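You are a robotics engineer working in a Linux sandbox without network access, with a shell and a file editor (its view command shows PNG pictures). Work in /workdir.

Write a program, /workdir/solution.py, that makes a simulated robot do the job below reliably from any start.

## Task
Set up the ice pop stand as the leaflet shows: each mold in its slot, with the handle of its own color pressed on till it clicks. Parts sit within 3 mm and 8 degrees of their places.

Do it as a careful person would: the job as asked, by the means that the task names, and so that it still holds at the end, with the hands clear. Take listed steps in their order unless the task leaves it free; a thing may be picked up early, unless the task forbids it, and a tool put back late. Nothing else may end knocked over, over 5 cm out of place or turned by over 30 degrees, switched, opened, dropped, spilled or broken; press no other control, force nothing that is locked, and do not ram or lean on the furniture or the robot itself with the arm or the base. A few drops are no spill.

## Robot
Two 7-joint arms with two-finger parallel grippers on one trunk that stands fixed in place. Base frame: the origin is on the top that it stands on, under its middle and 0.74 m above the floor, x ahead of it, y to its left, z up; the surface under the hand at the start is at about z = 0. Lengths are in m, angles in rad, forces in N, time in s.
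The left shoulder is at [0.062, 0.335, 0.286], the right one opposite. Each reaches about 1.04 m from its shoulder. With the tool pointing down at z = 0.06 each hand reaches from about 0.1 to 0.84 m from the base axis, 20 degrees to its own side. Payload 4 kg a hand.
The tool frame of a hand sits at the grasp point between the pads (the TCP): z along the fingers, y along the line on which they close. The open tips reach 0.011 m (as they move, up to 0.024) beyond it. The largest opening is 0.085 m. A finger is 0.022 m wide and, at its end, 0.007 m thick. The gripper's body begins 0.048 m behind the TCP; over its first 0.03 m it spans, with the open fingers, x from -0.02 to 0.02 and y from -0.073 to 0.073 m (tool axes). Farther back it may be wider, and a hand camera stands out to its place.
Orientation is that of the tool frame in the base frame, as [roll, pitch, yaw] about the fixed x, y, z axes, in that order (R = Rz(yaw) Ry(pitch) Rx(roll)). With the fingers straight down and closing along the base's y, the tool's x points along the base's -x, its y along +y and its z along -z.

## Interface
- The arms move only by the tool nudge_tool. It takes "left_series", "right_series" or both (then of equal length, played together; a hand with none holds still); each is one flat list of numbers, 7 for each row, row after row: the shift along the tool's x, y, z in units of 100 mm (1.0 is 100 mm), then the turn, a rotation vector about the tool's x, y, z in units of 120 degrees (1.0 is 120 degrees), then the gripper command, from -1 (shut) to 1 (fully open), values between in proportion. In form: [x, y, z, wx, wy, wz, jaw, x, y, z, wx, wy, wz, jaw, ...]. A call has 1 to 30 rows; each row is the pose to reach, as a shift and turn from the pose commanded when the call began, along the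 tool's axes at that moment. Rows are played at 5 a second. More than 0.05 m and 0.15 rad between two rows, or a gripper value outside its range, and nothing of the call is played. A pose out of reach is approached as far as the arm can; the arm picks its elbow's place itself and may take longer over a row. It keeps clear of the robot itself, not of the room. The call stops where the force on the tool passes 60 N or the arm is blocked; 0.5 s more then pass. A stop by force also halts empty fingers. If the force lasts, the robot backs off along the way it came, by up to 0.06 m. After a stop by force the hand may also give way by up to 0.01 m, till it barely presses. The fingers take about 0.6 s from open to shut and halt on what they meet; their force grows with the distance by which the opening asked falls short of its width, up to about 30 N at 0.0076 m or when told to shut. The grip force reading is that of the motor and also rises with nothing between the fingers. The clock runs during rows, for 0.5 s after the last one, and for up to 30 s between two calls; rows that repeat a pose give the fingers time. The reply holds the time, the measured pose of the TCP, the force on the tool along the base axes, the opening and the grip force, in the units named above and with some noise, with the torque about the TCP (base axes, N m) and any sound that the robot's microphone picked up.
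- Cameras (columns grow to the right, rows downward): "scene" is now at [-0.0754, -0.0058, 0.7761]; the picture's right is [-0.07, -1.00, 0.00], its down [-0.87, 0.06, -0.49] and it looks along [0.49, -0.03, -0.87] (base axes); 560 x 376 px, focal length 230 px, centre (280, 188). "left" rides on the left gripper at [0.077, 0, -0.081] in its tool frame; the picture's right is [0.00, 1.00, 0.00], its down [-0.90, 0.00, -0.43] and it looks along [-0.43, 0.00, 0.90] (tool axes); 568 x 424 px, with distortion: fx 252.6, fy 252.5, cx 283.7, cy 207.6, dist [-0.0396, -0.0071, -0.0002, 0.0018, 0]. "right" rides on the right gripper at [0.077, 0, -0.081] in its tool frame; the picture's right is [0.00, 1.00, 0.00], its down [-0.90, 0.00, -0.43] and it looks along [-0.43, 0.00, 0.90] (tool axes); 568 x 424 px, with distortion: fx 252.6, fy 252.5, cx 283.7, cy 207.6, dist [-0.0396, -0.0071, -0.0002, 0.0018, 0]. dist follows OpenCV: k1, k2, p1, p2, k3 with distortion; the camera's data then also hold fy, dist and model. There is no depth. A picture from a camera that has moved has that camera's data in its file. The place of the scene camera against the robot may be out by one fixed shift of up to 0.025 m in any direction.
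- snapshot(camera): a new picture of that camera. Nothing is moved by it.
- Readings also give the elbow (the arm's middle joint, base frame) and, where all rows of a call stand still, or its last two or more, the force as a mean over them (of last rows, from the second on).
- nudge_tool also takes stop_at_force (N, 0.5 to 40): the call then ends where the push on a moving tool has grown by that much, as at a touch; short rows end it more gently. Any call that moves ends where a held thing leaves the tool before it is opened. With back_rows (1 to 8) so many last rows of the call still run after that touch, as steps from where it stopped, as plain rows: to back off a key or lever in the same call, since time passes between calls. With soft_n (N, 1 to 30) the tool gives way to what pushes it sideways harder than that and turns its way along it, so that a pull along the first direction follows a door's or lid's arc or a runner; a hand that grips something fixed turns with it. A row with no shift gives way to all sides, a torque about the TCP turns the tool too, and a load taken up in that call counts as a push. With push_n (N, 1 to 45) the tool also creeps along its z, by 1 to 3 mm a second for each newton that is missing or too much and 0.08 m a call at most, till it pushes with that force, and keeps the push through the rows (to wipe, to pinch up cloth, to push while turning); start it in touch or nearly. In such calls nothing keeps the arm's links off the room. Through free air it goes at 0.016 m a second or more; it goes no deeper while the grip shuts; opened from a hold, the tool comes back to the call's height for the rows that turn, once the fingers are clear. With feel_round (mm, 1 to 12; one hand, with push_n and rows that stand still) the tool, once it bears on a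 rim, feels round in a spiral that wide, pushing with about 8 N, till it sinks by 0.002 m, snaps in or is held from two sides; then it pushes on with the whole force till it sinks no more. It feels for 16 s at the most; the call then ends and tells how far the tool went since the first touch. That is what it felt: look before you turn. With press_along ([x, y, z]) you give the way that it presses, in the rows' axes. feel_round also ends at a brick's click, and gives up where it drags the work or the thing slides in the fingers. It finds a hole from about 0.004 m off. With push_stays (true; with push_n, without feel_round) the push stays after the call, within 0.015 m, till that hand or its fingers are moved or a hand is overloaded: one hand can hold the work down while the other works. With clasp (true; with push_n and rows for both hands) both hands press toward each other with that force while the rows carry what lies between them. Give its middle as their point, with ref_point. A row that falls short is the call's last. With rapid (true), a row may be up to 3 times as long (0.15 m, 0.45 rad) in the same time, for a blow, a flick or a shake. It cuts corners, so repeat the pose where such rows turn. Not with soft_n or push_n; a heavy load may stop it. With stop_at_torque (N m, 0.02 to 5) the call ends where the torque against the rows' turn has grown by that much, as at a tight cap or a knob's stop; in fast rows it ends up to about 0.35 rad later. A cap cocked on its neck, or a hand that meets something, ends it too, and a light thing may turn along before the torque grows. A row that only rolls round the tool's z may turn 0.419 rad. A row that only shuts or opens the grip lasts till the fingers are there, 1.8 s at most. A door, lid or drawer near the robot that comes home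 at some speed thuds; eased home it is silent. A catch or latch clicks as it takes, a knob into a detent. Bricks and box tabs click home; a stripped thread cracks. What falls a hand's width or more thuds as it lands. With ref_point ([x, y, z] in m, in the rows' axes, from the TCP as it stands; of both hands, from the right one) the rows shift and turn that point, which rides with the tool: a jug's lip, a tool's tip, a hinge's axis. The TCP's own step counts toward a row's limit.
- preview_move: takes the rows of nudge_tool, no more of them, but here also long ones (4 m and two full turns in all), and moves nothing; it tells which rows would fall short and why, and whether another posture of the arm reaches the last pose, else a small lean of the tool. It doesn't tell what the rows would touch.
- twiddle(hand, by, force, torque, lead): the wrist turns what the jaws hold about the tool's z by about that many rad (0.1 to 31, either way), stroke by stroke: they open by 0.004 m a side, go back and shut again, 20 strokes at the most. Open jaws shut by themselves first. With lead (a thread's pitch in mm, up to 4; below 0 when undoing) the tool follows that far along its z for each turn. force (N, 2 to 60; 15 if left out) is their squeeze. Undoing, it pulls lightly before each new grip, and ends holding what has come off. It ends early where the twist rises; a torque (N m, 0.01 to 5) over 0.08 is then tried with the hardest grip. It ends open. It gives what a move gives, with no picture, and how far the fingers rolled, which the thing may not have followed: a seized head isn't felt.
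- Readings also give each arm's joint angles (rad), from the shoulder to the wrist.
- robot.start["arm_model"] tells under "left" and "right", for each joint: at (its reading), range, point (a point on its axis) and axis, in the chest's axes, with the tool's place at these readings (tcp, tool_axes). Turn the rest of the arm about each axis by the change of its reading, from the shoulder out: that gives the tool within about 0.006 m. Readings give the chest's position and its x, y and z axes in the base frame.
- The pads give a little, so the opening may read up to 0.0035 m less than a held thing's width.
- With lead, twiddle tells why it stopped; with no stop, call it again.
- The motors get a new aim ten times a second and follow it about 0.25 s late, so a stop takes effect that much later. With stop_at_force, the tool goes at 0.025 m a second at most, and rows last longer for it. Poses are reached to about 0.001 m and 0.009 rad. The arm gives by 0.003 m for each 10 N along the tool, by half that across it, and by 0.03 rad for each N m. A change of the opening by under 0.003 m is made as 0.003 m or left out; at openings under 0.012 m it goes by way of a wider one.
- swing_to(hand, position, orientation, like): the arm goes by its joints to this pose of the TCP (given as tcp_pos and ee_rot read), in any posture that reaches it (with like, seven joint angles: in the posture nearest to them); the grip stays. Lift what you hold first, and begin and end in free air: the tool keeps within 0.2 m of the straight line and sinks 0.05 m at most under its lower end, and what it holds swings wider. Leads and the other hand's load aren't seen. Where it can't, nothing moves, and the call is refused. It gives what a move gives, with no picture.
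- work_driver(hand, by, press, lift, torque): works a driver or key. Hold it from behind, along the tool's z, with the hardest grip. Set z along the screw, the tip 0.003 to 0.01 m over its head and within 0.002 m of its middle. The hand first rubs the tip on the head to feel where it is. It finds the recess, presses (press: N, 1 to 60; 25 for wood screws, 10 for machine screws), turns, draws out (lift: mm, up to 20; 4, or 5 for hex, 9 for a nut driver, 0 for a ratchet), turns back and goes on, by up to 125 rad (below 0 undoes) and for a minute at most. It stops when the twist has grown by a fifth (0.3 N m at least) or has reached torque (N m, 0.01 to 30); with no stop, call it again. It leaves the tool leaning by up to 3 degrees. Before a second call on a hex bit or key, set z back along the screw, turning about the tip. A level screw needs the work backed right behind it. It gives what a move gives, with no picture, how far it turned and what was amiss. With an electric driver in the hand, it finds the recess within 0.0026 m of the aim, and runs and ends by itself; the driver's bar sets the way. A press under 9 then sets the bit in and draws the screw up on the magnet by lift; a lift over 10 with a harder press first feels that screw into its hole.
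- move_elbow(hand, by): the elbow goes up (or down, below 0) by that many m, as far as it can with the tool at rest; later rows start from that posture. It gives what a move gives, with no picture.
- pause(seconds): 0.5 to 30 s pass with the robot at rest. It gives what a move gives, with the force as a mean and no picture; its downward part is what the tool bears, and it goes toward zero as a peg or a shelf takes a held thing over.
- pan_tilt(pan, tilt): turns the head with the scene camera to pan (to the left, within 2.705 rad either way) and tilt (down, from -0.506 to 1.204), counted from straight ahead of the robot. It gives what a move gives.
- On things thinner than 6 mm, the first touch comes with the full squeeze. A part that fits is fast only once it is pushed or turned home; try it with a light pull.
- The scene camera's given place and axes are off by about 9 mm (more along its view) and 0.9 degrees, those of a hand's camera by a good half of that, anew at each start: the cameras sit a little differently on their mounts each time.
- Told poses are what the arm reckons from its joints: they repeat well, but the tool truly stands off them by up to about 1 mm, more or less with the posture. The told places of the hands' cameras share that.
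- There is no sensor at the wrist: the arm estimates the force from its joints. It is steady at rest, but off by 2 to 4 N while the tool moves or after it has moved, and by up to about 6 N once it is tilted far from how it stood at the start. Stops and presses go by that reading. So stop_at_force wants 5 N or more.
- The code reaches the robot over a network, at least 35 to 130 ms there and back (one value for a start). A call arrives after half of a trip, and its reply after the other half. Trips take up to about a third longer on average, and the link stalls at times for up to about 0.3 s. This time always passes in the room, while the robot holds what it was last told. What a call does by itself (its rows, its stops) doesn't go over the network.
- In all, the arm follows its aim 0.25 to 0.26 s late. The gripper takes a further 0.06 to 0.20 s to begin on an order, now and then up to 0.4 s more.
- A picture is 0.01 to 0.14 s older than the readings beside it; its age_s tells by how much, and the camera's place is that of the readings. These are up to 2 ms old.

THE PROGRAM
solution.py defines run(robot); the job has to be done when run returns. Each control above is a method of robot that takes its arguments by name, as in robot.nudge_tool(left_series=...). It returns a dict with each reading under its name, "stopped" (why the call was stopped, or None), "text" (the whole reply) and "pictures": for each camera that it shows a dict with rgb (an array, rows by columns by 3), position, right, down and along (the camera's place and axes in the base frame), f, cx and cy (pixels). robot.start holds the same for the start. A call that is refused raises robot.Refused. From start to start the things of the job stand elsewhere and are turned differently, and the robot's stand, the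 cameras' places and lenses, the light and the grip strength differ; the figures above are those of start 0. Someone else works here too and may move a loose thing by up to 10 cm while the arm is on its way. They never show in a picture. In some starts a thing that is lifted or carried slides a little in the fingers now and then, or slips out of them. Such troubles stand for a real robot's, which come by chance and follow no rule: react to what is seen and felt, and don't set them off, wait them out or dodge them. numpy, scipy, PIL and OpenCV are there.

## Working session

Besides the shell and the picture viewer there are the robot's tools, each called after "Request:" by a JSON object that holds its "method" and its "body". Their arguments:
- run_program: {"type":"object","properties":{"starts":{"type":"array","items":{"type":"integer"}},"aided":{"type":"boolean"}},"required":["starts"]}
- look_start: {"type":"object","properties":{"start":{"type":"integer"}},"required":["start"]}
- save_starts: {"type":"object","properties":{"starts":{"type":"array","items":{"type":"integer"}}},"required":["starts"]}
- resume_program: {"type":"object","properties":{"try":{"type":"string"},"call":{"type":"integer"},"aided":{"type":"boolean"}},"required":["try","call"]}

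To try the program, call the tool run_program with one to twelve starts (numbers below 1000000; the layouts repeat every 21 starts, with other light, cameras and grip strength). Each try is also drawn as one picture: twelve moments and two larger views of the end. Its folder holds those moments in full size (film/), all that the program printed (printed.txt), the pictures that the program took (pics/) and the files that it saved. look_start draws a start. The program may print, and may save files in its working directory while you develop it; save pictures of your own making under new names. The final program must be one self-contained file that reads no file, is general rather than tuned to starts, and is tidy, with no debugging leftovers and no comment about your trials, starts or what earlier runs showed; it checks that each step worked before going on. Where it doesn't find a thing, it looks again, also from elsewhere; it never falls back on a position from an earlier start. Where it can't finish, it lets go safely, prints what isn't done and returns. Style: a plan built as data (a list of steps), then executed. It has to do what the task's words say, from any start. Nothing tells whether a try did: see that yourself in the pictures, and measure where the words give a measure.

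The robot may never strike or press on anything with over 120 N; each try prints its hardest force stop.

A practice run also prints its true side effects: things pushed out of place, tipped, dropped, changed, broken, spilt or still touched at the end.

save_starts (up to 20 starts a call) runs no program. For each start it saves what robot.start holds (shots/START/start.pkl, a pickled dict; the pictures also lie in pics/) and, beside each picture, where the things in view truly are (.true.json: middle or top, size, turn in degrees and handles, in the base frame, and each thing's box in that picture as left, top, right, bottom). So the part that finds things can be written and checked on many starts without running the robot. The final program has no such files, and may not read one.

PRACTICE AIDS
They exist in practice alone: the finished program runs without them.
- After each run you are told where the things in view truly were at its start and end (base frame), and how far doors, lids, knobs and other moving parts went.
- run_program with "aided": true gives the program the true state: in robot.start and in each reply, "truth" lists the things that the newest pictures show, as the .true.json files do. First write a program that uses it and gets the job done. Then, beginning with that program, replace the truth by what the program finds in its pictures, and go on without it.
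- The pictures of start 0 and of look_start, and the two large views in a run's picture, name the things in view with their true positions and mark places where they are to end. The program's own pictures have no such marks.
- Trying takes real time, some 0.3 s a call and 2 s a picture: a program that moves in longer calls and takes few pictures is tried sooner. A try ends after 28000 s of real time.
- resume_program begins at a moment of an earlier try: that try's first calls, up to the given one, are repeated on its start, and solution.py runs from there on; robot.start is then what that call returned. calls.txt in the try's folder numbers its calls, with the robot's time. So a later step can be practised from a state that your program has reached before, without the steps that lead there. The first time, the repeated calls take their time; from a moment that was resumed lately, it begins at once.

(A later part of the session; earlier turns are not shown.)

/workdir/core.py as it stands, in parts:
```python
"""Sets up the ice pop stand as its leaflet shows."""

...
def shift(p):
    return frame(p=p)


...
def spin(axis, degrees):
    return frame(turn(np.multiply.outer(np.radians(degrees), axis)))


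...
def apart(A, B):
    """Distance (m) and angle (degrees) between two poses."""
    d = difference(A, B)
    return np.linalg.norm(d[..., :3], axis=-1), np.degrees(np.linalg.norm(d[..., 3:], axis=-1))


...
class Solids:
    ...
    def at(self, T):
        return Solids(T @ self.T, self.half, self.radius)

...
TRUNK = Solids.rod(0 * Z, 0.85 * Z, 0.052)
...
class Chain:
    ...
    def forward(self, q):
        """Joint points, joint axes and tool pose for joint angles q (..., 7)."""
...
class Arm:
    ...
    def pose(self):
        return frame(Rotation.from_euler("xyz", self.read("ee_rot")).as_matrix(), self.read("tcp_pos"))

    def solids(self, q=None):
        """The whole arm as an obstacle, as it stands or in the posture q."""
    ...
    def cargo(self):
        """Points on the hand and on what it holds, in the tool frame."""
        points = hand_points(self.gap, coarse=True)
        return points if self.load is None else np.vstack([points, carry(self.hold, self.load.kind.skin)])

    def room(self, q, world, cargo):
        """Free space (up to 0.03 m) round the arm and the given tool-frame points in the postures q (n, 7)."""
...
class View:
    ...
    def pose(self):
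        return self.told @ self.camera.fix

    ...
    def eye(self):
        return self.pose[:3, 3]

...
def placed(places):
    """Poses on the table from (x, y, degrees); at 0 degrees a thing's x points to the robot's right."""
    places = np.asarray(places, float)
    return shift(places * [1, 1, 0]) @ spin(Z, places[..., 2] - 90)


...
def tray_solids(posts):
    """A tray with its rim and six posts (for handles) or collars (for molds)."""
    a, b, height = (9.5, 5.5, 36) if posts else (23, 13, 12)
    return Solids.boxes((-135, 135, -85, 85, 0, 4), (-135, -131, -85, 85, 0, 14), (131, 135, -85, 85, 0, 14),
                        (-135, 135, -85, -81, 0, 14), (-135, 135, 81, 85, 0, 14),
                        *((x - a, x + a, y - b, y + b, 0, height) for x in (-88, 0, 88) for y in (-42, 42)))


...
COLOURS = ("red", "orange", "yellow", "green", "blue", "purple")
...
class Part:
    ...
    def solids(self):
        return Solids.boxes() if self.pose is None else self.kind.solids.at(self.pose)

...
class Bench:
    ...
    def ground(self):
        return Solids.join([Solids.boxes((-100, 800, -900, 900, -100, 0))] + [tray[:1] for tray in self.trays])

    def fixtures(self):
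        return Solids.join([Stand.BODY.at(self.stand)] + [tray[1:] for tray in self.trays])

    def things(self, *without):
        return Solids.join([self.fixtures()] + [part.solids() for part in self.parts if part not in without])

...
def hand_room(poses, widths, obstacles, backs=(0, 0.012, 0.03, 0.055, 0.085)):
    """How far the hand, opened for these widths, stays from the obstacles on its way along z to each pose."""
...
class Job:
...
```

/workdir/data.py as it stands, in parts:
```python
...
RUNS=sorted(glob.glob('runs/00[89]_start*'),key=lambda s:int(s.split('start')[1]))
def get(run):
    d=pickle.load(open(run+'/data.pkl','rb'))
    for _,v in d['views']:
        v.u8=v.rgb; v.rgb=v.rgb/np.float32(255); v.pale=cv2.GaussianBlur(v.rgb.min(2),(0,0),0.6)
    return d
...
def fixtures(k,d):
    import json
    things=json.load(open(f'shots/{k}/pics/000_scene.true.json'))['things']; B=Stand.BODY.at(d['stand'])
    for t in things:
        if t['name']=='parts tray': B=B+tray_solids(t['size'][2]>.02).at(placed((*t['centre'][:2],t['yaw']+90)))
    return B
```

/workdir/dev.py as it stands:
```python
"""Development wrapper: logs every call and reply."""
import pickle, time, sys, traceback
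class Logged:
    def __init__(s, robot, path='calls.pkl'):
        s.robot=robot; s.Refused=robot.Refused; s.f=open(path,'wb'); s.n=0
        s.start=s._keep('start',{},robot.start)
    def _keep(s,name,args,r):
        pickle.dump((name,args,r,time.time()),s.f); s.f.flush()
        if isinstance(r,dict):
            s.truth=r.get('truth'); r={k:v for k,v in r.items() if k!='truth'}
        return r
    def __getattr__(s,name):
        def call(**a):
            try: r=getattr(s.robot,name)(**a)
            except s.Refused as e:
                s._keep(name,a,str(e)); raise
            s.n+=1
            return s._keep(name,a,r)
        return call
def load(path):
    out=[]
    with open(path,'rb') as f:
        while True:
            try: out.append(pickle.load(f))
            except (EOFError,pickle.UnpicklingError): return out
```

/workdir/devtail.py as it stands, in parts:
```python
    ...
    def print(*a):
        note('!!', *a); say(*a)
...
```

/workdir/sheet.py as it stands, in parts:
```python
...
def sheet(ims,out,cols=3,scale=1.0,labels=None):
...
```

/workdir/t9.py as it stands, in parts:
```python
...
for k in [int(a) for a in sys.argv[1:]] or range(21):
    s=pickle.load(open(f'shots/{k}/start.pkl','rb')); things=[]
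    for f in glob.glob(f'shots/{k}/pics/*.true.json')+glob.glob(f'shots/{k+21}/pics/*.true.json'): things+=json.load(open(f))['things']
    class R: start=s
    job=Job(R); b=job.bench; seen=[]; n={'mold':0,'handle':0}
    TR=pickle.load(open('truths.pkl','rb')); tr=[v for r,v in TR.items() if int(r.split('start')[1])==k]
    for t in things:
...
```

View /workdir/runs/010_start3/film.png

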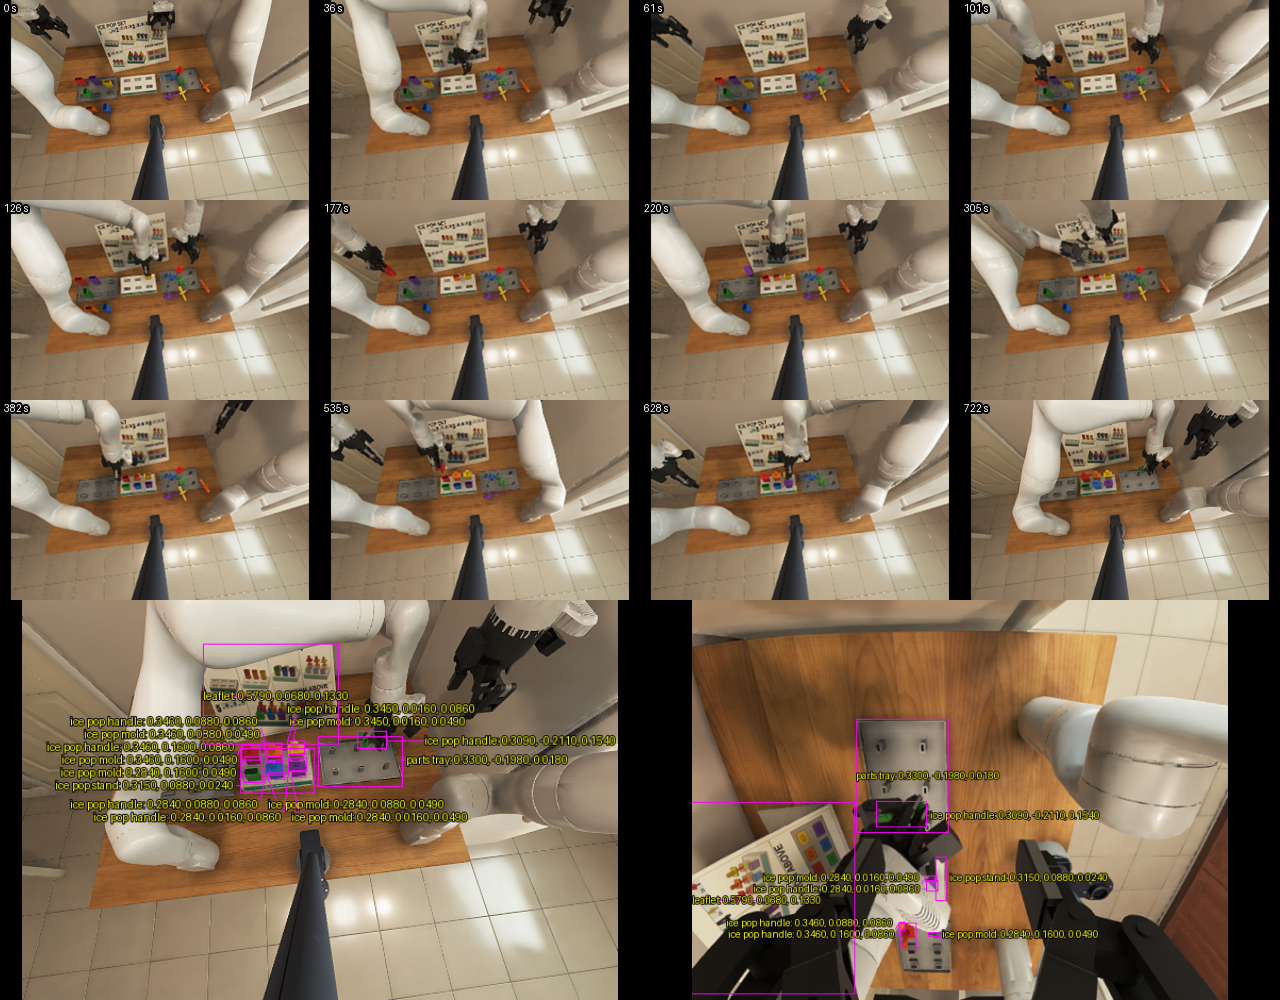

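```bash
cd /workdir && python3 - <<'E'
from dev import load
import numpy as np
L=load('runs/010_start3/calls.pkl')
print(L[269][2].keys())
print(L[269][2]['text'])
for i,(n,a,r,t) in enumerate(L):
    if isinstance(r,dict) and i>0:
        tx=r['text']
        ex=[l for l in tx.split('\n') if any(w in l.lower() for w in ('click','sound','thud','hear','micro'))]
        if ex: print(i,n,ex)
for i in list(range(267,277))+list(range(311,320))+list(range(340,349)):
    r=L[i][2]
    print(i,L[i][0],[ (np.round(t['centre'],4).tolist(),t.get('tilt')) for t in r.get('truth',[]) if 'handle' in t['name'] and abs(t['centre'][0]-.346)<.01 and t['centre'][1]>0], r.get('right_tcp_pos'), r.get('left_tcp_pos'))
E
cut -c1-200 runs/010_start1/notes.txt | grep -v "around\|stand \[" | head -120
```

```text
dict_keys(['stopped', 'text', 'clock', 'left_tcp_pos', 'left_ee_rot', 'left_ft_force', 'left_ft_torque', 'left_finger_gap', 'left_grasp_force', 'left_joint angles', 'left_elbow', 'right_tcp_pos', 'right_ee_rot', 'right_ft_force', 'right_ft_torque', 'right_finger_gap', 'right_grasp_force', 'right_joint angles', 'right_elbow', "right joints allow a turn about the tool's z of", 'chest position', 'chest axes', 'head pan, tilt', 'stopped in row 5 (right hand)', 'truth', 'pictures'])
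clock: 437.1
left_tcp_pos: [0.2202, 0.4201, 0.2999]
left_ee_rot: [-3.138, 0.003, -0.005]
left_ft_force: [-0.5, -0.1, 0.0]
left_ft_torque: [-0.02, -0.07, -0.14]
left_finger_gap: 0.0248
left_grasp_force: 0.1
left_joint angles: [0.162, -0.349, 0.442, 2.128, 0.155, 1.339, 0.225]
left_elbow: [-0.0789, 0.3591, 0.6821]
right_tcp_pos: [0.348, 0.0121, 0.1288]
right_ee_rot: [-3.103, -0.267, 1.56]
right_ft_force: [0.3, -0.5, 3.5]
right_ft_torque: [-0.1, 0.06, 0.19]
right_finger_gap: 0.0099
right_grasp_force: 33.0
right_joint angles: [0.677, 0.464, -0.049, 1.953, -0.361, 0.604, 1.131]
right_elbow: [0.21, -0.2161, 0.6621]
right joints allow a turn about the tool's z of: [4.887, -3.316]
chest position: [0.0, -0.0001, 0.2858]
chest axes: [[1.0, 0.0, 0.0], [0.0, 1.0, 0.0], [0.0, 0.0, 1.0]]
head pan, tilt: [-0.122, 1.201]
stopped in row 5 (right hand): the force on the tool changed by as much as was asked; the commanded pose now lies on the row's line, as far along as the tool got
119 swing_to ['heard: thud']
270 nudge_tool ['heard: snap']
315 nudge_tool ['heard: snap']
344 nudge_tool ['heard: snap']
390 nudge_tool ['heard: snap']
436 nudge_tool ['heard: snap']
267 snapshot [([0.346, 0.016, 0.097], 2)] None None
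268 nudge_tool [([0.346, 0.015, 0.096], 3)] [0.3478, 0.0112, 0.137] [0.2202, 0.4201, 0.2998]
269 nudge_tool [([0.347, 0.016, 0.088], 3)] [0.348, 0.0121, 0.1288] [0.2202, 0.4201, 0.2999]
270 nudge_tool [([0.348, 0.015, 0.087], 2)] [0.3487, 0.0115, 0.1277] [0.2202, 0.4201, 0.2999]
271 nudge_tool [([0.347, 0.016, 0.086], 2)] [0.3482, 0.0127, 0.1269] [0.2202, 0.4201, 0.2999]
272 nudge_tool [([0.347, 0.016, 0.086], 2)] [0.3482, 0.013, 0.1264] [0.2201, 0.4201, 0.3]
273 nudge_tool [([0.345, 0.016, 0.086], 0)] [0.3479, 0.0131, 0.1267] [0.2202, 0.4201, 0.2999]
274 nudge_tool [([0.345, 0.016, 0.086], 0)] [0.348, 0.0005, 0.15] [0.2202, 0.4201, 0.2999]
275 nudge_tool [([0.345, 0.016, 0.086], 0)] [0.348, 0.0144, 0.2259] [0.2202, 0.4201, 0.2999]
276 snapshot [([0.345, 0.016, 0.086], 0)] None None
311 snapshot [([0.346, 0.086, 0.097], 1), ([0.345, 0.016, 0.086], 0)] None None
312 nudge_tool [([0.346, 0.087, 0.099], 3), ([0.345, 0.016, 0.086], 0)] [0.4012, -0.0224, 0.2185] [0.3455, 0.0907, 0.1398]
313 nudge_tool [([0.346, 0.087, 0.088], 3), ([0.345, 0.016, 0.086], 0)] [0.4012, -0.0223, 0.2185] [0.3459, 0.0903, 0.1292]
314 nudge_tool [([0.346, 0.087, 0.088], 3), ([0.345, 0.016, 0.086], 0)] [0.4012, -0.0223, 0.2185] [0.3461, 0.0907, 0.129]
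315 nudge_tool [([0.345, 0.087, 0.086], 1), ([0.345, 0.016, 0.086], 0)] [0.4012, -0.0223, 0.2185] [0.3454, 0.0898, 0.1262]
316 nudge_tool [([0.346, 0.087, 0.086], 0), ([0.345, 0.016, 0.086], 0)] [0.4011, -0.0223, 0.2186] [0.3463, 0.0895, 0.1254]
317 nudge_tool [([0.346, 0.088, 0.086], 0), ([0.345, 0.016, 0.086], 0)] [0.4012, -0.0223, 0.2185] [0.3459, 0.0899, 0.1257]
318 nudge_tool [([0.346, 0.088, 0.086], 0), ([0.345, 0.016, 0.086], 0)] [0.4012, -0.0223, 0.2185] [0.3446, 0.0941, 0.1514]
319 nudge_tool [([0.346, 0.088, 0.086], 0), ([0.345, 0.016, 0.086], 0)] [0.4012, -0.0223, 0.2185] [0.3449, 0.0885, 0.2263]
340 snapshot [([0.346, 0.16, 0.098], 3), ([0.346, 0.088, 0.086], 0), ([0.345, 0.016, 0.086], 0)] None None
341 nudge_tool [([0.345, 0.16, 0.099], 4), ([0.346, 0.088, 0.086], 0), ([0.345, 0.016, 0.086], 0)] [0.3463, 0.1575, 0.1407] [0.3395, 0.42, 0.2997]
342 nudge_tool [([0.347, 0.161, 0.089], 4), ([0.346, 0.088, 0.086], 0), ([0.345, 0.016, 0.086], 0)] [0.3473, 0.1578, 0.13] [0.3395, 0.42, 0.2997]
343 nudge_tool [([0.347, 0.16, 0.088], 3), ([0.346, 0.088, 0.086], 0), ([0.345, 0.016, 0.086], 0)] [0.3477, 0.1579, 0.1294] [0.3395, 0.42, 0.2997]
344 nudge_tool [([0.347, 0.16, 0.086], 1), ([0.346, 0.088, 0.086], 0), ([0.345, 0.016, 0.086], 0)] [0.3472, 0.1585, 0.1265] [0.3394, 0.42, 0.2998]
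345 nudge_tool [([0.347, 0.161, 0.086], 1), ([0.346, 0.088, 0.086], 0), ([0.345, 0.016, 0.086], 0)] [0.3472, 0.1607, 0.1207] [0.3394, 0.42, 0.2999]
346 nudge_tool [([0.346, 0.16, 0.086], 0), ([0.346, 0.088, 0.086], 0), ([0.345, 0.016, 0.086], 0)] [0.347, 0.1603, 0.1212] [0.3395, 0.42, 0.2997]
347 nudge_tool [([0.346, 0.16, 0.086], 0), ([0.346, 0.088, 0.086], 0), ([0.345, 0.016, 0.086], 0)] [0.3465, 0.1554, 0.1375] [0.3395, 0.42, 0.2997]
348 nudge_tool [([0.346, 0.16, 0.086], 0), ([0.346, 0.088, 0.086], 0), ([0.345, 0.016, 0.086], 0)] [0.3455, 0.1594, 0.2278] [0.3395, 0.42, 0.2997]
[14 2] calibrated left [  1.4   0.2 -17.8  -0.3   0.5  -0.3] [315.1  87.4   0.3] [1. 1. 1. 1. 1.]
[25 4] calibrated right [ 2.9  4.4 -3.4 -0.2  0.4  0.2] [314.4  86.7   0.2] [1.  1.  0.8 1.  1. ]
[27 4] leaflet [0.6 0.1 7.1] ['red', 'orange', 'yellow', 'green', 'blue', 'purple'] 0.39551225
[33 5] tray [ 0.3 -0.2  1.7] 0.67275214
[33 5] search red mold [ 375.9 -218.    37. ] [0.1 0.1 1. ] 0.45 [35 22 27]
[33 5] search orange mold [ 277.8 -355.2   35.6] [-0.4 -0.5 -0.8] 0.31 [19  9 17]
[33 5] search yellow mold [ 289.7 -261.5   24.6] [-0.6  0.8  0.2] 0.41 [50 28 11]
[33 6] search green mold [ 389.3 -308.4   42.3] [ 0.2 -0.1 -1. ] 0.39 [29 13 20]
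[33 6] search blue mold [ 327.  -112.2   24.6] [-0.  -1.   0.1] 0.35 [22 22 44]
[33 6] search purple mold [ 155.6 -150.3   28.4] [0.4 0.2 0.9] 0.38 [11 33 21]
[33 6] search red handle [ 377.9 -215.5   54.5] [0. 0. 1.] 0.94 [71 55 64]
[33 6] search orange handle [ 267.2 -361.8   19.7] [ 0.  -0.9 -0.3] 0.89 [102  27  45]
[33 6] search yellow handle [ 292.7 -264.6   22.8] [-0.7  0.7 -0.1] 0.85 [97 73 82]
[33 7] search green handle [ 389.9 -306.7   26.8] [ 0.2 -0.4 -0.9] 0.49 [28 22 23]
[33 7] search blue handle [ 327.9 -107.3   23.4] [-0.2 -0.9 -0.3] 0.93 [ 82 110 115]
[33 7] search purple handle [ 131.8 -134.9   20.9] [ 0.6 -0.7 -0.3] 0.86 [ 25 101  76]
[39 8] tray [0.3 0.4 0.3] 0.7777196
[39 8] search red mold [371.3 460.7  46.2] [ 0. -0.  1.] 0.89 [57 66 48]
[39 8] search orange mold [287.  460.8  46.1] [ 0. -0.  1.] 0.89 [57 58 55]
[39 8] search yellow mold [179.6 313.9  43.1] [-0. -0.  1.] 0.64 [55 49 40]
[39 8] search green mold [178.2 315.6  50.6] [-0.1  0.  -1. ] 0.63 [16  8 26]
[39 9] search blue mold [141.1 469.   45.6] [ 0.1 -0.1  1. ] 0.64 [12 16 51]
[39 9] search purple mold [338.7 353.3  45.8] [ 0. -0.  1.] 0.91 [54 60 67]
[39 9] search green handle [177.9 319.1  51.4] [-0.1 -0.  -1. ] 0.27 [15  4  6]
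[45 10] search green mold [178.3 316.1  48.3] [ 0. -0. -1.] 0.66 [38 17 18]
[45 10] search blue mold [136.8 474.5  41.6] [ 0. -0.  1.] 0.87 [77 44 53]
[45 10] search green handle [175.4 318.   42.6] [ 0.3 -0.2  0.9] 0.3 [18  9 12]
[51 11] search green mold [177.5 313.1  41.9] [0. 0. 1.] 0.87 [38 23 24]
[96 16] search green handle [ 421.5 -186.3   92.1] [ 0.3 -0.8 -0.5] 0.39 [ 0 27  0]
[102 17] search green handle [ 390.9 -336.    22.7] [ 0.3  0.9 -0.3] 0.86 [ 76  98 140]
[102 18] pick yellow mold right 19.2 width 0.026000000000000002 at [-2.   0.  42.4] tool z [-0.2  0.1 -1. ]
[111 18]   down None [ 0.1  0.6 -0.3 -0.  -0.   0.1]
[112 18]   shut 25.6 38.7
[115 18]   hold yellow mold [  3.2   0.8 -16.6  -1.2   0.6   0.7] 0.53 [89] 25.6
[117 18]   hold yellow mold [  4.3   0.1  -6.    1.  -14.    0. ] 0.15 [82] 25.6
[119 19]   hold yellow mold [-23.8   0.   -8.1   0.1 -46.9   0.2] 0.11 [55] 25.6
[121 19]   seat stopped in row 3 (right hand): the force on the tool changed by as much as was asked; the commanded pose now lies on the row's line, as far along as the tool got [ 1.1  7.7 57.3  0.9 -
[125 19]   after [ 1.1  7.7 57.3  0.9 -0.9  0.4] 0.0 [107]
[125 19] pick orange mold left 1.1 width 0.026000000000000002 at [ 0.  -0.  42.6] tool z [-0. -0. -1.]
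[132 20]   down None [-0.8 -0.4 -0.9  0.1  0.2  0.1]
[133 20]   shut 25.6 39.4
[136 20]   hold orange mold [ 1.7  0.7 -1.2  0.2  0.4 -0.1] 0.89 [84] 25.6
[139 20]   hold orange mold [-0.2 -0.1  0.1 -0.2  0.1 -0.4] 0.85 [84] 25.6
[141 20]   hold orange mold [-19.2  -0.1 -20.   -0.4 -30.6  -0. ] 0.8 [39] 25.3
[143 20]   seat stopped in row 3 (left hand): the force on the tool changed by as much as was asked; the commanded pose now lies on the row's line, as far along as the tool got [-0.4  0.4 45.5 -0.2  0
[147 20]   after [ 0.2  0.5 45.3  1.4  1.  -0.6] 0.2 [79]
[147 21] pick red mold left 0.5 width 0.026000000000000002 at [ 0.  -0.  42.6] tool z [-0.  0. -1.]
[154 21]   down None [ 0.3 -0.2  0.1  0.2 -0.2 -0.4]
[155 21]   shut 25.6 38.6
[158 21]   hold red mold [-1.   0.2  0.1  0.9 -2.6  0.4] 0.88 [81] 25.6
[160 21]   hold red mold [ 0.6  0.2 -0.1 -0.   0.7  0.3] 0.84 [84] 25.6
[162 21]   hold red mold [-0.1 -0.2  0.4 -0.5 -0.4 -0.7] 0.85 [82] 25.6
[164 21]   seat stopped in row 12 (left hand): the force on the tool changed by as much as was asked; the commanded pose now lies on the row's line, as far along as the tool got [ 0.1  0.7  5.4 -0.1 -
[168 21]   after [ 0.2  0.5  5.3  0.4  0.  -0.3] 0.82 [51]
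[168 22] pick purple mold left 0.9 width 0.026000000000000002 at [ 0.  -0.  42.6] tool z [ 0.  0. -1.]
[171 22] !! put the front row's molds in: moved: green mold
[183 23] search green mold [549.8  23.6  23.9] [ 0.7 -0.6 -0.4] 0.42 [ 0  0 19]
[190 24] search green mold [423.8 -47.   40.1] [-0.1 -0.3 -0.9] 0.24 [30 19  7]
[197 25] search green mold [422.  -38.2  33.6] [-0.2  0.7  0.7] 0.29 [16 36  9]
[203 26] search green mold [402.3 -52.2  10.7] [ 1.  -0.1  0. ] 0.93 [96 74 63]
[203 27] pick purple mold left 0.7 width 0.026000000000000002 at [ 0.  -0.  42.6] tool z [ 0. -0. -1.]
[210 27]   down None [-0.7 -0.4  0.  -0.   0.3  0.1]
[211 27]   shut 25.6 38.4
[214 27]   hold purple mold [ 0.1 -0.3 -0.2  0.5 -0.8 -0.1] 0.87 [83] 25.6
[216 27]   hold purple mold [-0.2 -0.2 -4.4 -0.1  0.2  0.5] 0.89 [84] 25.6
[218 27]   hold purple mold [ 0.2  0.1 -0.5 -0.1  0.2  0. ] 0.78 [83] 25.6
[220 27]   seat stopped in row 12 (left hand): the force on the tool changed by as much as was asked; the commanded pose now lies on the row's line, as far along as the tool got [ 0.   0.7  6.2 -0.3 -
[224 27]   after [ 0.3  1.   5.7 -0.3  0.   0.5] 0.82 [51]
[224 28] pick blue mold left 2.6 width 0.026000000000000002 at [ 3.9  0.  41.8] tool z [-0.4 -0.2 -0.9]
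[232 28]   down None [ 0.5  0.5  0.4  0.2 -0.1  0.1]
[233 28]   shut 25.6 38.6
[236 28]   hold blue mold [-0.9  0.2  0.2  0.1 -1.2  0.1] 0.86 [63] 25.6
[239 28]   hold blue mold [0.6 0.4 1.1 0.6 0.6 0.1] 0.86 [63] 25.6
[241 28]   hold blue mold [ 0.2 -0.1 -0.1 -0.6  0.2 -0.3] 0.86 [62] 25.6
[243 28]   seat stopped in row 12 (left hand): the force on the tool changed by as much as was asked; the commanded pose now lies on the row's line, as far along as the tool got [ 0.   0.3  5.2 -0.  -
[247 28]   after [ 0.   0.2  4.8  0.4 -0.  -0.1] 0.85 [55]
[247 28] !! put the front row's molds in: the green mold cannot be gripped
[247 29] !! put the front row's molds in: the green mold cannot be gripped
[247 29] !! put the front row's molds in: the green mold cannot be gripped
[247 29] !! put the front row's molds in: the green mold cannot be gripped
[247 29] !! not done: put the front row's molds in
```

```bash
cd /workdir && cut -c1-200 runs/010_start4/notes.txt | grep -v "around\|stand \[" | sed 's/stopped in row \([0-9]*\).*tool got/STOP\1/' | head -120; cat runs/010_start4/printed.txt | tail -5
```

```text
[13 2] calibrated left [  2.1   0.5 -12.7  -0.2   0.2  -0.6] [ 314.2 -114.1    0.2] [0.9 0.9 1.  1.  1. ]
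[27 4] calibrated right [-1.2 -1.2 13.5 -0.3 -0.3  0.2] [ 315.  -112.9   -0.3] [1.  0.9 1.  0.9 1. ]
[29 4] leaflet [ 0.6 -0.1  8.9] ['red', 'orange', 'yellow', 'green', 'blue', 'purple'] 0.559659
[35 4] tray [ 0.3 -0.4 -0.2] 0.6871272
[35 5] search orange mold [ 288.7 -495.5   52.1] [-0.  -0.3 -1. ] 0.41 [11 54 12]
[35 5] search yellow mold [ 566.3 -337.4   65.7] [ 0.8 -0.2 -0.6] 0.36 [ 0  9 23]
[35 5] search green mold [ 541.9 -250.6   18.4] [ 0.6  0.3 -0.7] 0.45 [23 16 17]
[35 6] search blue mold [ 306.9 -418.4   25.2] [0.  0.8 0.6] 0.27 [16 22 24]
[35 6] search purple mold [ 222.7 -423.2   32.7] [-0.5 -0.4 -0.8] 0.34 [17 30 25]
[35 6] search red handle [ 343.4 -295.7   23.9] [-1.  -0.1 -0.3] 0.92 [ 92  84 130]
[35 6] search orange handle [ 287.2 -485.7   56.1] [-0. -0.  1.] 0.83 [42 82 55]
[35 6] search yellow handle [ 231.5 -576.9   20.7] [-0.9  0.2 -0.3] 0.9 [82 45 57]
[35 6] search green handle [ 383.6 -552.3   17.6] [0.3 1.  0. ] 0.91 [ 97 105  51]
[35 6] search blue handle [ 302.5 -417.    23.8] [ 0.1 -0.9 -0.3] 0.91 [94 90 65]
[35 7] search purple handle [ 219.6 -420.9   19.8] [-0.6 -0.7 -0.3] 0.93 [ 74 122  66]
[41 7] tray [ 0.3  0.2 -1.3] 0.6831857
[41 7] search red mold [372.5 277.1  46.9] [ 0. -0.  1.] 0.92 [69 58 69]
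[41 7] search orange mold [260.7 303.   46.7] [ 0.1 -0.1  1. ] 0.79 [71 39 45]
[41 8] search yellow mold [125.1 139.5  43.5] [-0. -0.  1.] 0.94 [73 80 56]
[41 8] search green mold [129.2 140.8  55.8] [-0.  0. -1.] 0.51 [16 37 14]
[41 8] search blue mold [287.2 190.5  46.8] [ 0. -0.  1.] 0.9 [52 56 56]
[41 8] search purple mold [370.7 189.1  46.8] [ 0. -0.  1.] 0.89 [60 56 61]
[47 9] search green mold [128.6 140.5  49.2] [-0.  0. -1.] 0.52 [ 7 27 19]
[53 9] search green mold [125.4 140.7  52.2] [ 0.  0. -1.] 0.66 [23 35 25]
[53 10] pick yellow mold right 18.7 width 0.026000000000000002 at [-0.   0.  42.6] tool z [ 0.  0. -1.]
[62 10]   down None [ 0.5  0.2  0.6  0.1 -0.3 -0. ]
[63 10]   shut 25.6 37.6
[66 11]   hold yellow mold [ 2.6  1.2 -0.4 -2.1  0.2  0.6] 0.55 [85] 25.6
[68 11]   hold yellow mold [-23.4   0.1  -5.5   0.  -46.4   0.6] 0.11 [75] 25.6
[70 11]   hold yellow mold [ 1.9 -0.4  0.4  1.   2.6 -0.6] 0.01 [88] 25.6
[72 11]   seat STOP12 [ 1.2 -0.5  4.1 -0.1 -
[76 11]   after [ 1.2 -0.5  4.1 -0.1 -0.2 -0.2] 0.0 [57]
[76 12] pick orange mold right 0.8 width 0.026000000000000002 at [ 0.  -0.  42.6] tool z [-0.1  0.1 -1. ]
[84 12]   down None [-1.1 -0.2  0.3 -0.  -0.1 -0.1]
[85 12]   shut 26.8 37.6
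[88 12]   hold orange mold [ 0.9  1.1  2.7 -2.5 -0.4 -0.1] 0.73 [83] 25.6
[90 12]   hold orange mold [ 0.3 -1.2 -7.2  2.1 -0.7 -0.1] 0.67 [84] 25.2
[92 12]   hold orange mold [-0.4 -0.1  0.3 -0.1 -1.   0.3] 0.57 [83] 25.2
[94 12]   seat STOP12 [0.1 0.2 5.2 0.1 0.1 0
[98 12]   after [-0.1  0.1  5.   0.3 -0.2 -0. ] 0.76 [56]
[98 13] pick red mold left 0.6 width 0.026000000000000002 at [-0.   0.  42.6] tool z [-0.  0. -1.]
[105 13]   down None [-0.   0.1 -0.5 -0.1  0.2 -0.1]
[106 13]   shut 25.6 37.8
[109 13]   hold red mold [-1.4  1.   1.7  0.6 -1.2 -0.5] 0.84 [99] 25.6
[112 14]   hold red mold [ 0.6  0.  -0.5  0.4 -0.1 -0.9] 0.83 [98] 25.6
[114 14]   hold red mold [-0.6 -0.2  0.5  0.4  0.3 -0.7] 0.81 [98] 25.6
[116 14]   seat STOP11 [ 0.2 -0.2  8.6 -0.2  
[120 14]   after [ 0.5 -0.9  7.9  0.7  1.   0. ] 0.76 [52]
[120 14] pick purple mold left 0.4 width 0.026000000000000002 at [-0.   0.  42.6] tool z [ 0.  0. -1.]
[127 15]   down None [ 0.  -0.3  0.2  0.1 -0.1 -0.2]
[128 15]   shut 25.6 37.8
[131 15] !! put the front row's molds in: the purple mold is not in the hand
[137 15] search purple mold [367.4 190.5  46.9] [-0. -0.  1.] 0.93 [60 61 61]
[137 16] pick purple mold left 0.3 width 0.026000000000000002 at [ 0.  -0.  42.6] tool z [ 0.  0. -1.]
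[144 16]   down None [-0.2  0.2 -0.3 -0.4  0.4 -0.1]
[145 16]   shut 25.6 37.1
[148 16]   hold purple mold [-0.1  0.7  0.3  0.8 -0.4  0.4] 0.86 [84] 25.6
[150 16]   hold purple mold [-0.5 -0.1  0.   0.1 -0.9  0. ] 0.89 [82] 25.6
[152 16]   hold purple mold [ 0.6 -0.3 -0.2  0.4 -0.  -0.8] 0.82 [84] 25.6
[154 16]   seat STOP12 [ 0.2 -0.6  6.   0.1 -
[158 16]   after [-0.2 -0.4  5.7 -0.4 -0.1  0.2] 0.84 [52]
[158 17] pick blue mold right 0.8 width 0.026000000000000002 at [-0.   0.  42.6] tool z [ 0. -0. -1.]
[164 17] !! put the front row's molds in: moved: green mold
[178 19] search green mold [ 364.1 -214.2   28.2] [ 0.6 -0.7 -0.4] 0.0 [0 0 0]
[204 21] search green mold [ 376.  -132.4  100.2] [-0.4 -0.8 -0.4] 0.6 [ 0 39  0]
[211 22] search green mold [ 342.1 -188.3   49.8] [ 0.1 -0.   1. ] 0.84 [32 40  9]
[211 22] pick blue mold right 0.3 width 0.026000000000000002 at [-0.   0.  42.6] tool z [ 0. -0. -1.]
[218 22]   down None [ 0.7 -0.6 -0.4  0.   0.1 -0.1]
[219 22]   shut 25.6 37.6
[222 22]   hold blue mold [ 0.   0.3 -0.2  0.7 -0.3  0.1] 0.78 [83] 25.6
[224 23]   hold blue mold [-0.4 -0.3  0.4  0.  -0.5 -0.3] 0.78 [73] 25.6
[226 23]   hold blue mold [-0.7  0.   0.3  0.4 -0.8  0.1] 0.78 [83] 25.6
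[228 23]   seat STOP12 [ 0.1 -0.1  5.1  0.  
[232 23]   after [ 0.2 -0.   5.2  0.   0.3 -0.2] 0.84 [57]
[232 24] pick green mold right 21.9 width 0.026000000000000002 at [ 0.  -0.  42.6] tool z [-0.1  0.  -1. ]
[239 24]   down None [-0.1 -0.2 -0.2  0.2 -0.3  0.1]
[240 24]   shut 25.6 37.7
[243 24]   hold green mold [ 1.   1.1 -0.7 -1.5 -0.4  0.4] 0.78 [84] 25.6
[245 24]   hold green mold [ 0.2  0.3  0.3 -0.2  0.8  0.1] 0.87 [85] 25.6
[247 24]   hold green mold [-0.3 -0.1  0.1  0.2 -0.3 -0.2] 0.83 [84] 25.6
[249 24]   seat STOP12 [ 0.2  0.2  5.2  0.1 
[253 24]   after [-0.1  0.2  5.2  0.2 -0.3 -0. ] 0.84 [58]
[253 25] pick yellow handle right 5.5 width 0.012 at [  0.   13.3 -24.3] tool z [ 0.  0. -1.]
[261 25]   down None [-0.4  0.1 -0.4  0.1 -0.2  0.1]
[262 25]   shut 12.1 37.6
[265 25]   hold yellow handle [-0.1 -0.2  0.1  0.2 -1.2  0.4] 0.83 [48] 12.1
[265 25] hand over at [0.4 0.1 0.2] [-0.2  0.9 -0.4] [-0.1 -0.7 -0.7] 0 0.0106
[265 25] !! press the back row's handles on: swing_to was refused: it found no way there; nothing moved
[265 26] hand over at [0.4 0.1 0.2] [-0.2  0.9 -0.4] [-0.1 -0.7 -0.7] 0 0.0106
[265 26] !! press the back row's handles on: swing_to was refused: it found no way there; nothing moved
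[265 26] hand over at [0.4 0.1 0.2] [-0.2  0.9 -0.4] [-0.1 -0.7 -0.7] 0 0.0106
[265 26] !! press the back row's handles on: swing_to was refused: it found no way there; nothing moved
[265 26] hand over at [0.4 0.1 0.2] [-0.2  0.9 -0.4] [-0.1 -0.7 -0.7] 0 0.0106
[265 27] !! press the back row's handles on: swing_to was refused: it found no way there; nothing moved
[265 27] hand over at [0.4 0.1 0.2] [-0.2  0.9 -0.4] [-0.1 -0.7 -0.7] 0 0.0106
[265 27] !! press the back row's handles on: swing_to was refused: it found no way there; nothing moved
[265 27] !! not done: press the back row's handles on
press the back row's handles on: swing_to was refused: it found no way there; nothing moved
press the back row's handles on: swing_to was refused: it found no way there; nothing moved
press the back row's handles on: swing_to was refused: it found no way there; nothing moved
press the back row's handles on: swing_to was refused: it found no way there; nothing moved
not done: press the back row's handles on
```

```bash
cd /workdir && cat sheet.py; python3 - <<'E'
from dev import load
from sheet import sheet
import numpy as np, cv2
ims=[]
for run,idx in (('runs/010_start4',[37,39,41,49,62]),('runs/010_start1',[35,37,39,45,109,115])):
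    L=load(run+'/calls.pkl')
    snaps=[i for i,l in enumerate(L) if l[0]=='snapshot']
    for i in idx:
        j=min(snaps,key=lambda s:abs(s-i))
        p=list(L[j][2]['pictures'].values())[0]
        im=p['rgb'].copy(); cv2.putText(im,f'{run[-6:]} {j}',(5,20),0,0.7,(255,255,255),2); ims.append(im)
ims=ims[:4]+ims[5:7]+ims[8:11]
W=np.vstack([np.hstack(ims[k:k+3]) for k in (0,3,6)])
cv2.imwrite('v/a.png',W[...,::-1])
E
```

```text
import sys,pickle,numpy as np,cv2
def sheet(ims,out,cols=3,scale=1.0,labels=None):
    ims=[np.ascontiguousarray(i) for i in ims]
    H=max(i.shape[0] for i in ims); W=max(i.shape[1] for i in ims)
    rows=(len(ims)+cols-1)//cols
    g=np.zeros((rows*H,cols*W,3),np.uint8)
    for k,i in enumerate(ims):
        i=i.copy(); cv2.putText(i,str(labels[k] if labels else k),(4,16),0,0.55,(0,255,255),1)
        g[k//cols*H:k//cols*H+i.shape[0],k%cols*W:k%cols*W+i.shape[1]]=i
    if scale!=1: g=cv2.resize(g,None,fx=scale,fy=scale,interpolation=cv2.INTER_AREA if scale<1 else cv2.INTER_CUBIC)
    cv2.imwrite(out,g[...,::-1])
if __name__=='__main__':
    L=pickle.load(open(sys.argv[1]+'/log.pkl','rb'))
    idx=[i for i,p in enumerate(L) if p['tag']==sys.argv[2]]
    sheet([L[i]['rgb'] for i in idx],'v/'+sys.argv[2]+'.png',labels=idx,cols=int(sys.argv[3]) if len(sys.argv)>3 else 3, scale=float(sys.argv[4]) if len(sys.argv)>4 else 1)
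```

View /workdir/v/a.png

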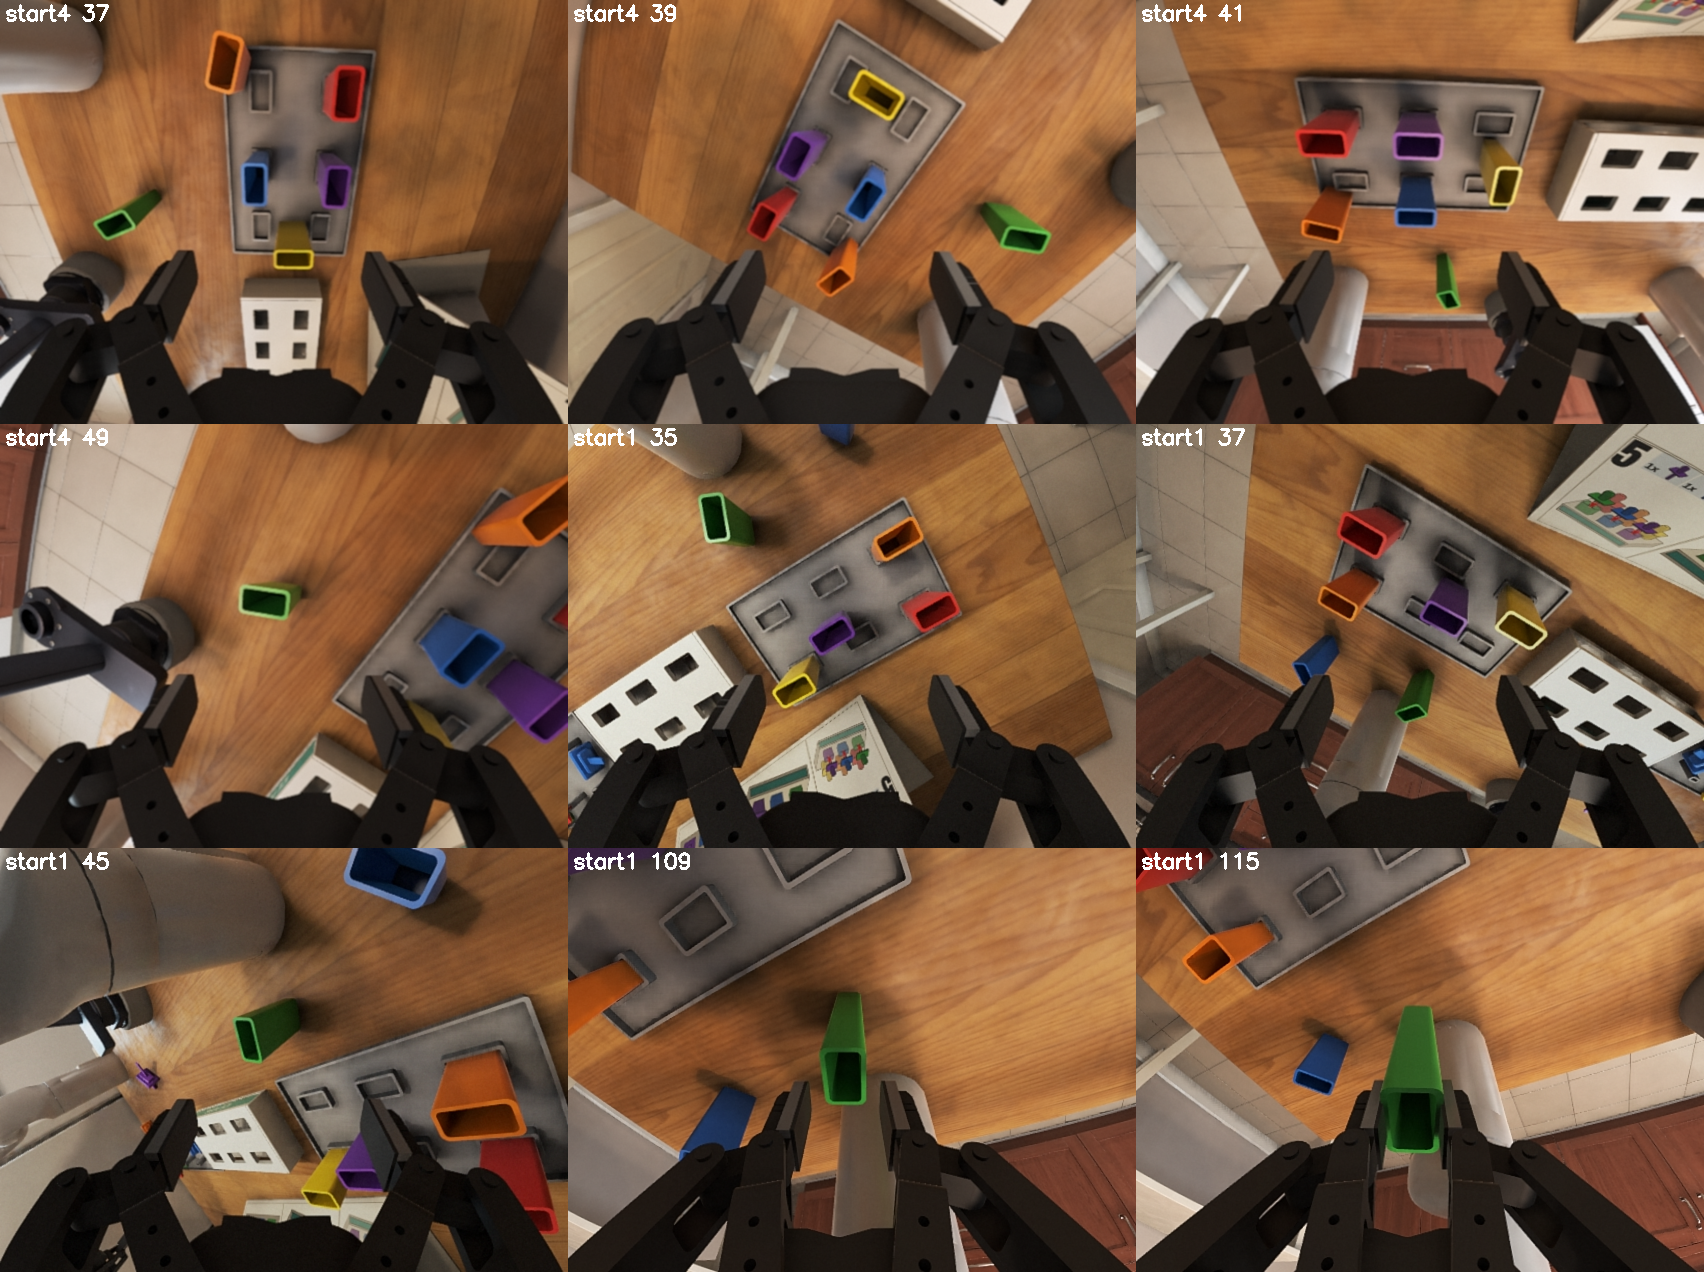

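```bash
cd /workdir && python3 - <<'E'
from dev import load
from core import *
np.set_printoptions(precision=3,suppress=True,linewidth=170)
L=load('runs/010_start4/calls.pkl')
print(L[-1][3]-L[0][3])
for l in L[-8:-3]:
    print(l[0],{k:np.round(v,3) if k!='hand' and k!='camera' else v for k,v in l[1].items() if 'series' not in k}, l[2] if isinstance(l[2],str) else {k:v for k,v in l[2].items() if 'joint a' in k or 'tcp' in k})
class R: start=L[0][2]
job=Job(R); c=job.crew
c.link.reading.update(L[264][2])
q=np.array(L[-1][1]['like']); a=c.right
P=a.chain.forward(np.linspace(a.q,q,9))
print(P[2][:,:3,3]); print(P[0][:,3]); print(a.room(np.linspace(a.q,q,9),TRUNK+c.left.solids(),a.cargo()))
E
grep -c . runs/010_start4/calls.txt; tail -8 runs/010_start4/calls.txt | cut -c1-250
```

```text
362.7902958393097
nudge_tool {} {'left_tcp_pos': [0.3398, 0.4199, 0.3002], 'left_joint angles': [0.07, -0.026, 0.377, 1.909, 0.01, 1.253, -2.049], 'right_tcp_pos': [0.2505, -0.5822, 0.0795], 'right_joint angles': [-0.471, 0.469, 0.593, 2.257, -0.494, 0.546, 1.194]}
nudge_tool {} {'left_tcp_pos': [0.3398, 0.4199, 0.3002], 'left_joint angles': [0.07, -0.026, 0.377, 1.909, 0.01, 1.253, -2.049], 'right_tcp_pos': [0.2494, -0.5826, 0.1753], 'right_joint angles': [-0.29, 0.243, 0.763, 2.126, -0.208, 0.855, 0.923]}
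snapshot {'camera': 'right'} {}
swing_to {'hand': 'right', 'position': array([ 0.492, -0.181,  0.256]), 'like': array([ 0.065,  0.441,  0.299,  1.771, -0.906,  1.295,  0.033]), 'orientation': array([-2.481,  0.387, -0.472])} it found no way there; nothing moved
swing_to {'hand': 'right', 'position': array([ 0.492, -0.181,  0.256]), 'like': array([ 0.065,  0.441,  0.299,  1.771, -0.906,  1.295,  0.033]), 'orientation': array([-2.481,  0.387, -0.472])} it found no way there; nothing moved
[[ 0.25  -0.583  0.175]
 [ 0.297 -0.553  0.177]
 [ 0.341 -0.516  0.18 ]
 [ 0.382 -0.472  0.186]
 [ 0.418 -0.421  0.193]
 [ 0.448 -0.366  0.204]
 [ 0.47  -0.306  0.218]
 [ 0.485 -0.244  0.235]
 [ 0.492 -0.181  0.256]]
[[ 0.159 -0.367  0.693]
 [ 0.17  -0.365  0.69 ]
 [ 0.181 -0.362  0.688]
 [ 0.192 -0.358  0.684]
 [ 0.202 -0.353  0.681]
 [ 0.213 -0.347  0.678]
 [ 0.223 -0.34   0.674]
 [ 0.232 -0.332  0.67 ]
 [ 0.241 -0.324  0.665]]
[0.03 0.03 0.03 0.03 0.03 0.03 0.03 0.03 0.03]
265
258 530.3 s nudge_tool
259 530.3 s snapshot
260 531.4 s nudge_tool
261 533.6 s nudge_tool
262 534.9 s nudge_tool
263 536.5 s nudge_tool
264 538.0 s nudge_tool
265 538.0 s snapshot
```

```bash
cd /workdir && cat > t10.py <<'E'
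from core import *
import pickle,json,glob,sys
from dev import load
np.set_printoptions(precision=3,suppress=True,linewidth=170)
def setup(k):
    s=pickle.load(open(f'shots/{k}/start.pkl','rb')); things=[]
    for f in glob.glob(f'shots/{k}/pics/*.true.json')+glob.glob(f'shots/{k+21}/pics/*.true.json'): things+=json.load(open(f))['things']
    class R: start=s
    job=Job(R); b=job.bench; seen=[]
    TR=pickle.load(open('truths.pkl','rb')); tr=[v for r,v in TR.items() if int(r.split('start')[1])==k]
    for t in things:
        if any(np.allclose(t['centre'],c,atol=.005) for c in seen): continue
        seen.append(t['centre']); P=placed((*t['centre'][:2],t['yaw']+90))
        if t['name']=='ice pop stand': b.stand=P; b.table=P@shift((0,0.02,0))
        if t['name']=='leaflet': b.leaflet=P
        if t['name']=='parts tray': b.trays.append(tray_solids(t['size'][2]>.02).at(P))
    for p in b.parts:
        p.slot=COLOURS.index(p.colour)
        for nme,c,T in tr[0]:
            if nme==p.kind.name and c==p.colour: p.place=T
    return job
if __name__=='__main__':
  for k,name in((2,'orange handle'),(13,'orange handle'),(1,'green mold')):
    job=setup(k); b=job.bench; p=[p for p in b.parts if p.name==name][0]
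    if k==1: p.place=shift((.4023,-.0522,.0107))@spin(Z,-6)@spin(Y,90)@spin(Z,90)
    print(k,p.pose[:3,3],p.pose[:3,2],p.pose[:3,0],[(o.name,(o.pose[:3,3]-p.pose[:3,3]).round(3)) for o in b.parts if o.pose is not None and o is not p and apart(o.pose,p.pose)[0]<.1])
    keep=np.flatnonzero((p.pose@p.kind.grasps)[:,2,2]<-0.64); poses=p.pose@p.kind.grasps[keep]; w=p.kind.widths[keep]
    g=hand_room(poses,w,b.ground(),[0]); s=hand_room(poses,w,p.solids(),[0,.02]); f=hand_room(poses,w,b.fixtures()); t=hand_room(poses,w,b.things(p))
    for width in np.unique(w):
        m=(w==width); ok=m&(g>.0018)&(s>.0025)
        print('  w',width,m.sum(),'ground',(m&(g>.0018)).sum(),'self',ok.sum(),'best fixture room',f[ok].max(initial=-1),'all',t[ok].max(initial=-1))
E
python3 t10.py; python3 - <<'E'
from data import *
ims=[]
for k in (2,13):
    d=get([r for r in RUNS if r.endswith(f'start{k}')][0])
    ims+=[v.u8 for t,v in d['views'] if t=='survey' and v.eye[1]<d['stand'][1,3]][:3]
sheet(ims,'v/a.png',3)
E
```

```text
2 [ 0.209 -0.455  0.019] [ 0.572 -0.76  -0.309] [0.799 0.602 0.   ] []
  w 0.012 162 ground 162 self 154 best fixture room 0.008 all 0.008
  w 0.023 36 ground 0 self 0 best fixture room -1.0 all -1.0
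  w 0.054 54 ground 42 self 42 best fixture room 0.003953313661457236 all 0.003953313661457236
13 [ 0.178 -0.504  0.019] [-0.017 -0.951 -0.309] [ 1.    -0.017  0.   ] []
  w 0.012 162 ground 162 self 154 best fixture room 0.008 all 0.008
  w 0.023 36 ground 0 self 0 best fixture room -1.0 all -1.0
  w 0.054 54 ground 42 self 42 best fixture room 0.008 all 0.008
1 [ 0.402 -0.052  0.011] [ 0.995 -0.105  0.   ] [ 0.105  0.995 -0.   ] [('blue handle', array([-0.073, -0.055,  0.012]))]
  w 0.04 48 ground 0 self 0 best fixture room -1.0 all -1.0
  w 0.0415 48 ground 0 self 0 best fixture room -1.0 all -1.0
  w 0.046 16 ground 0 self 0 best fixture room -1.0 all -1.0
```

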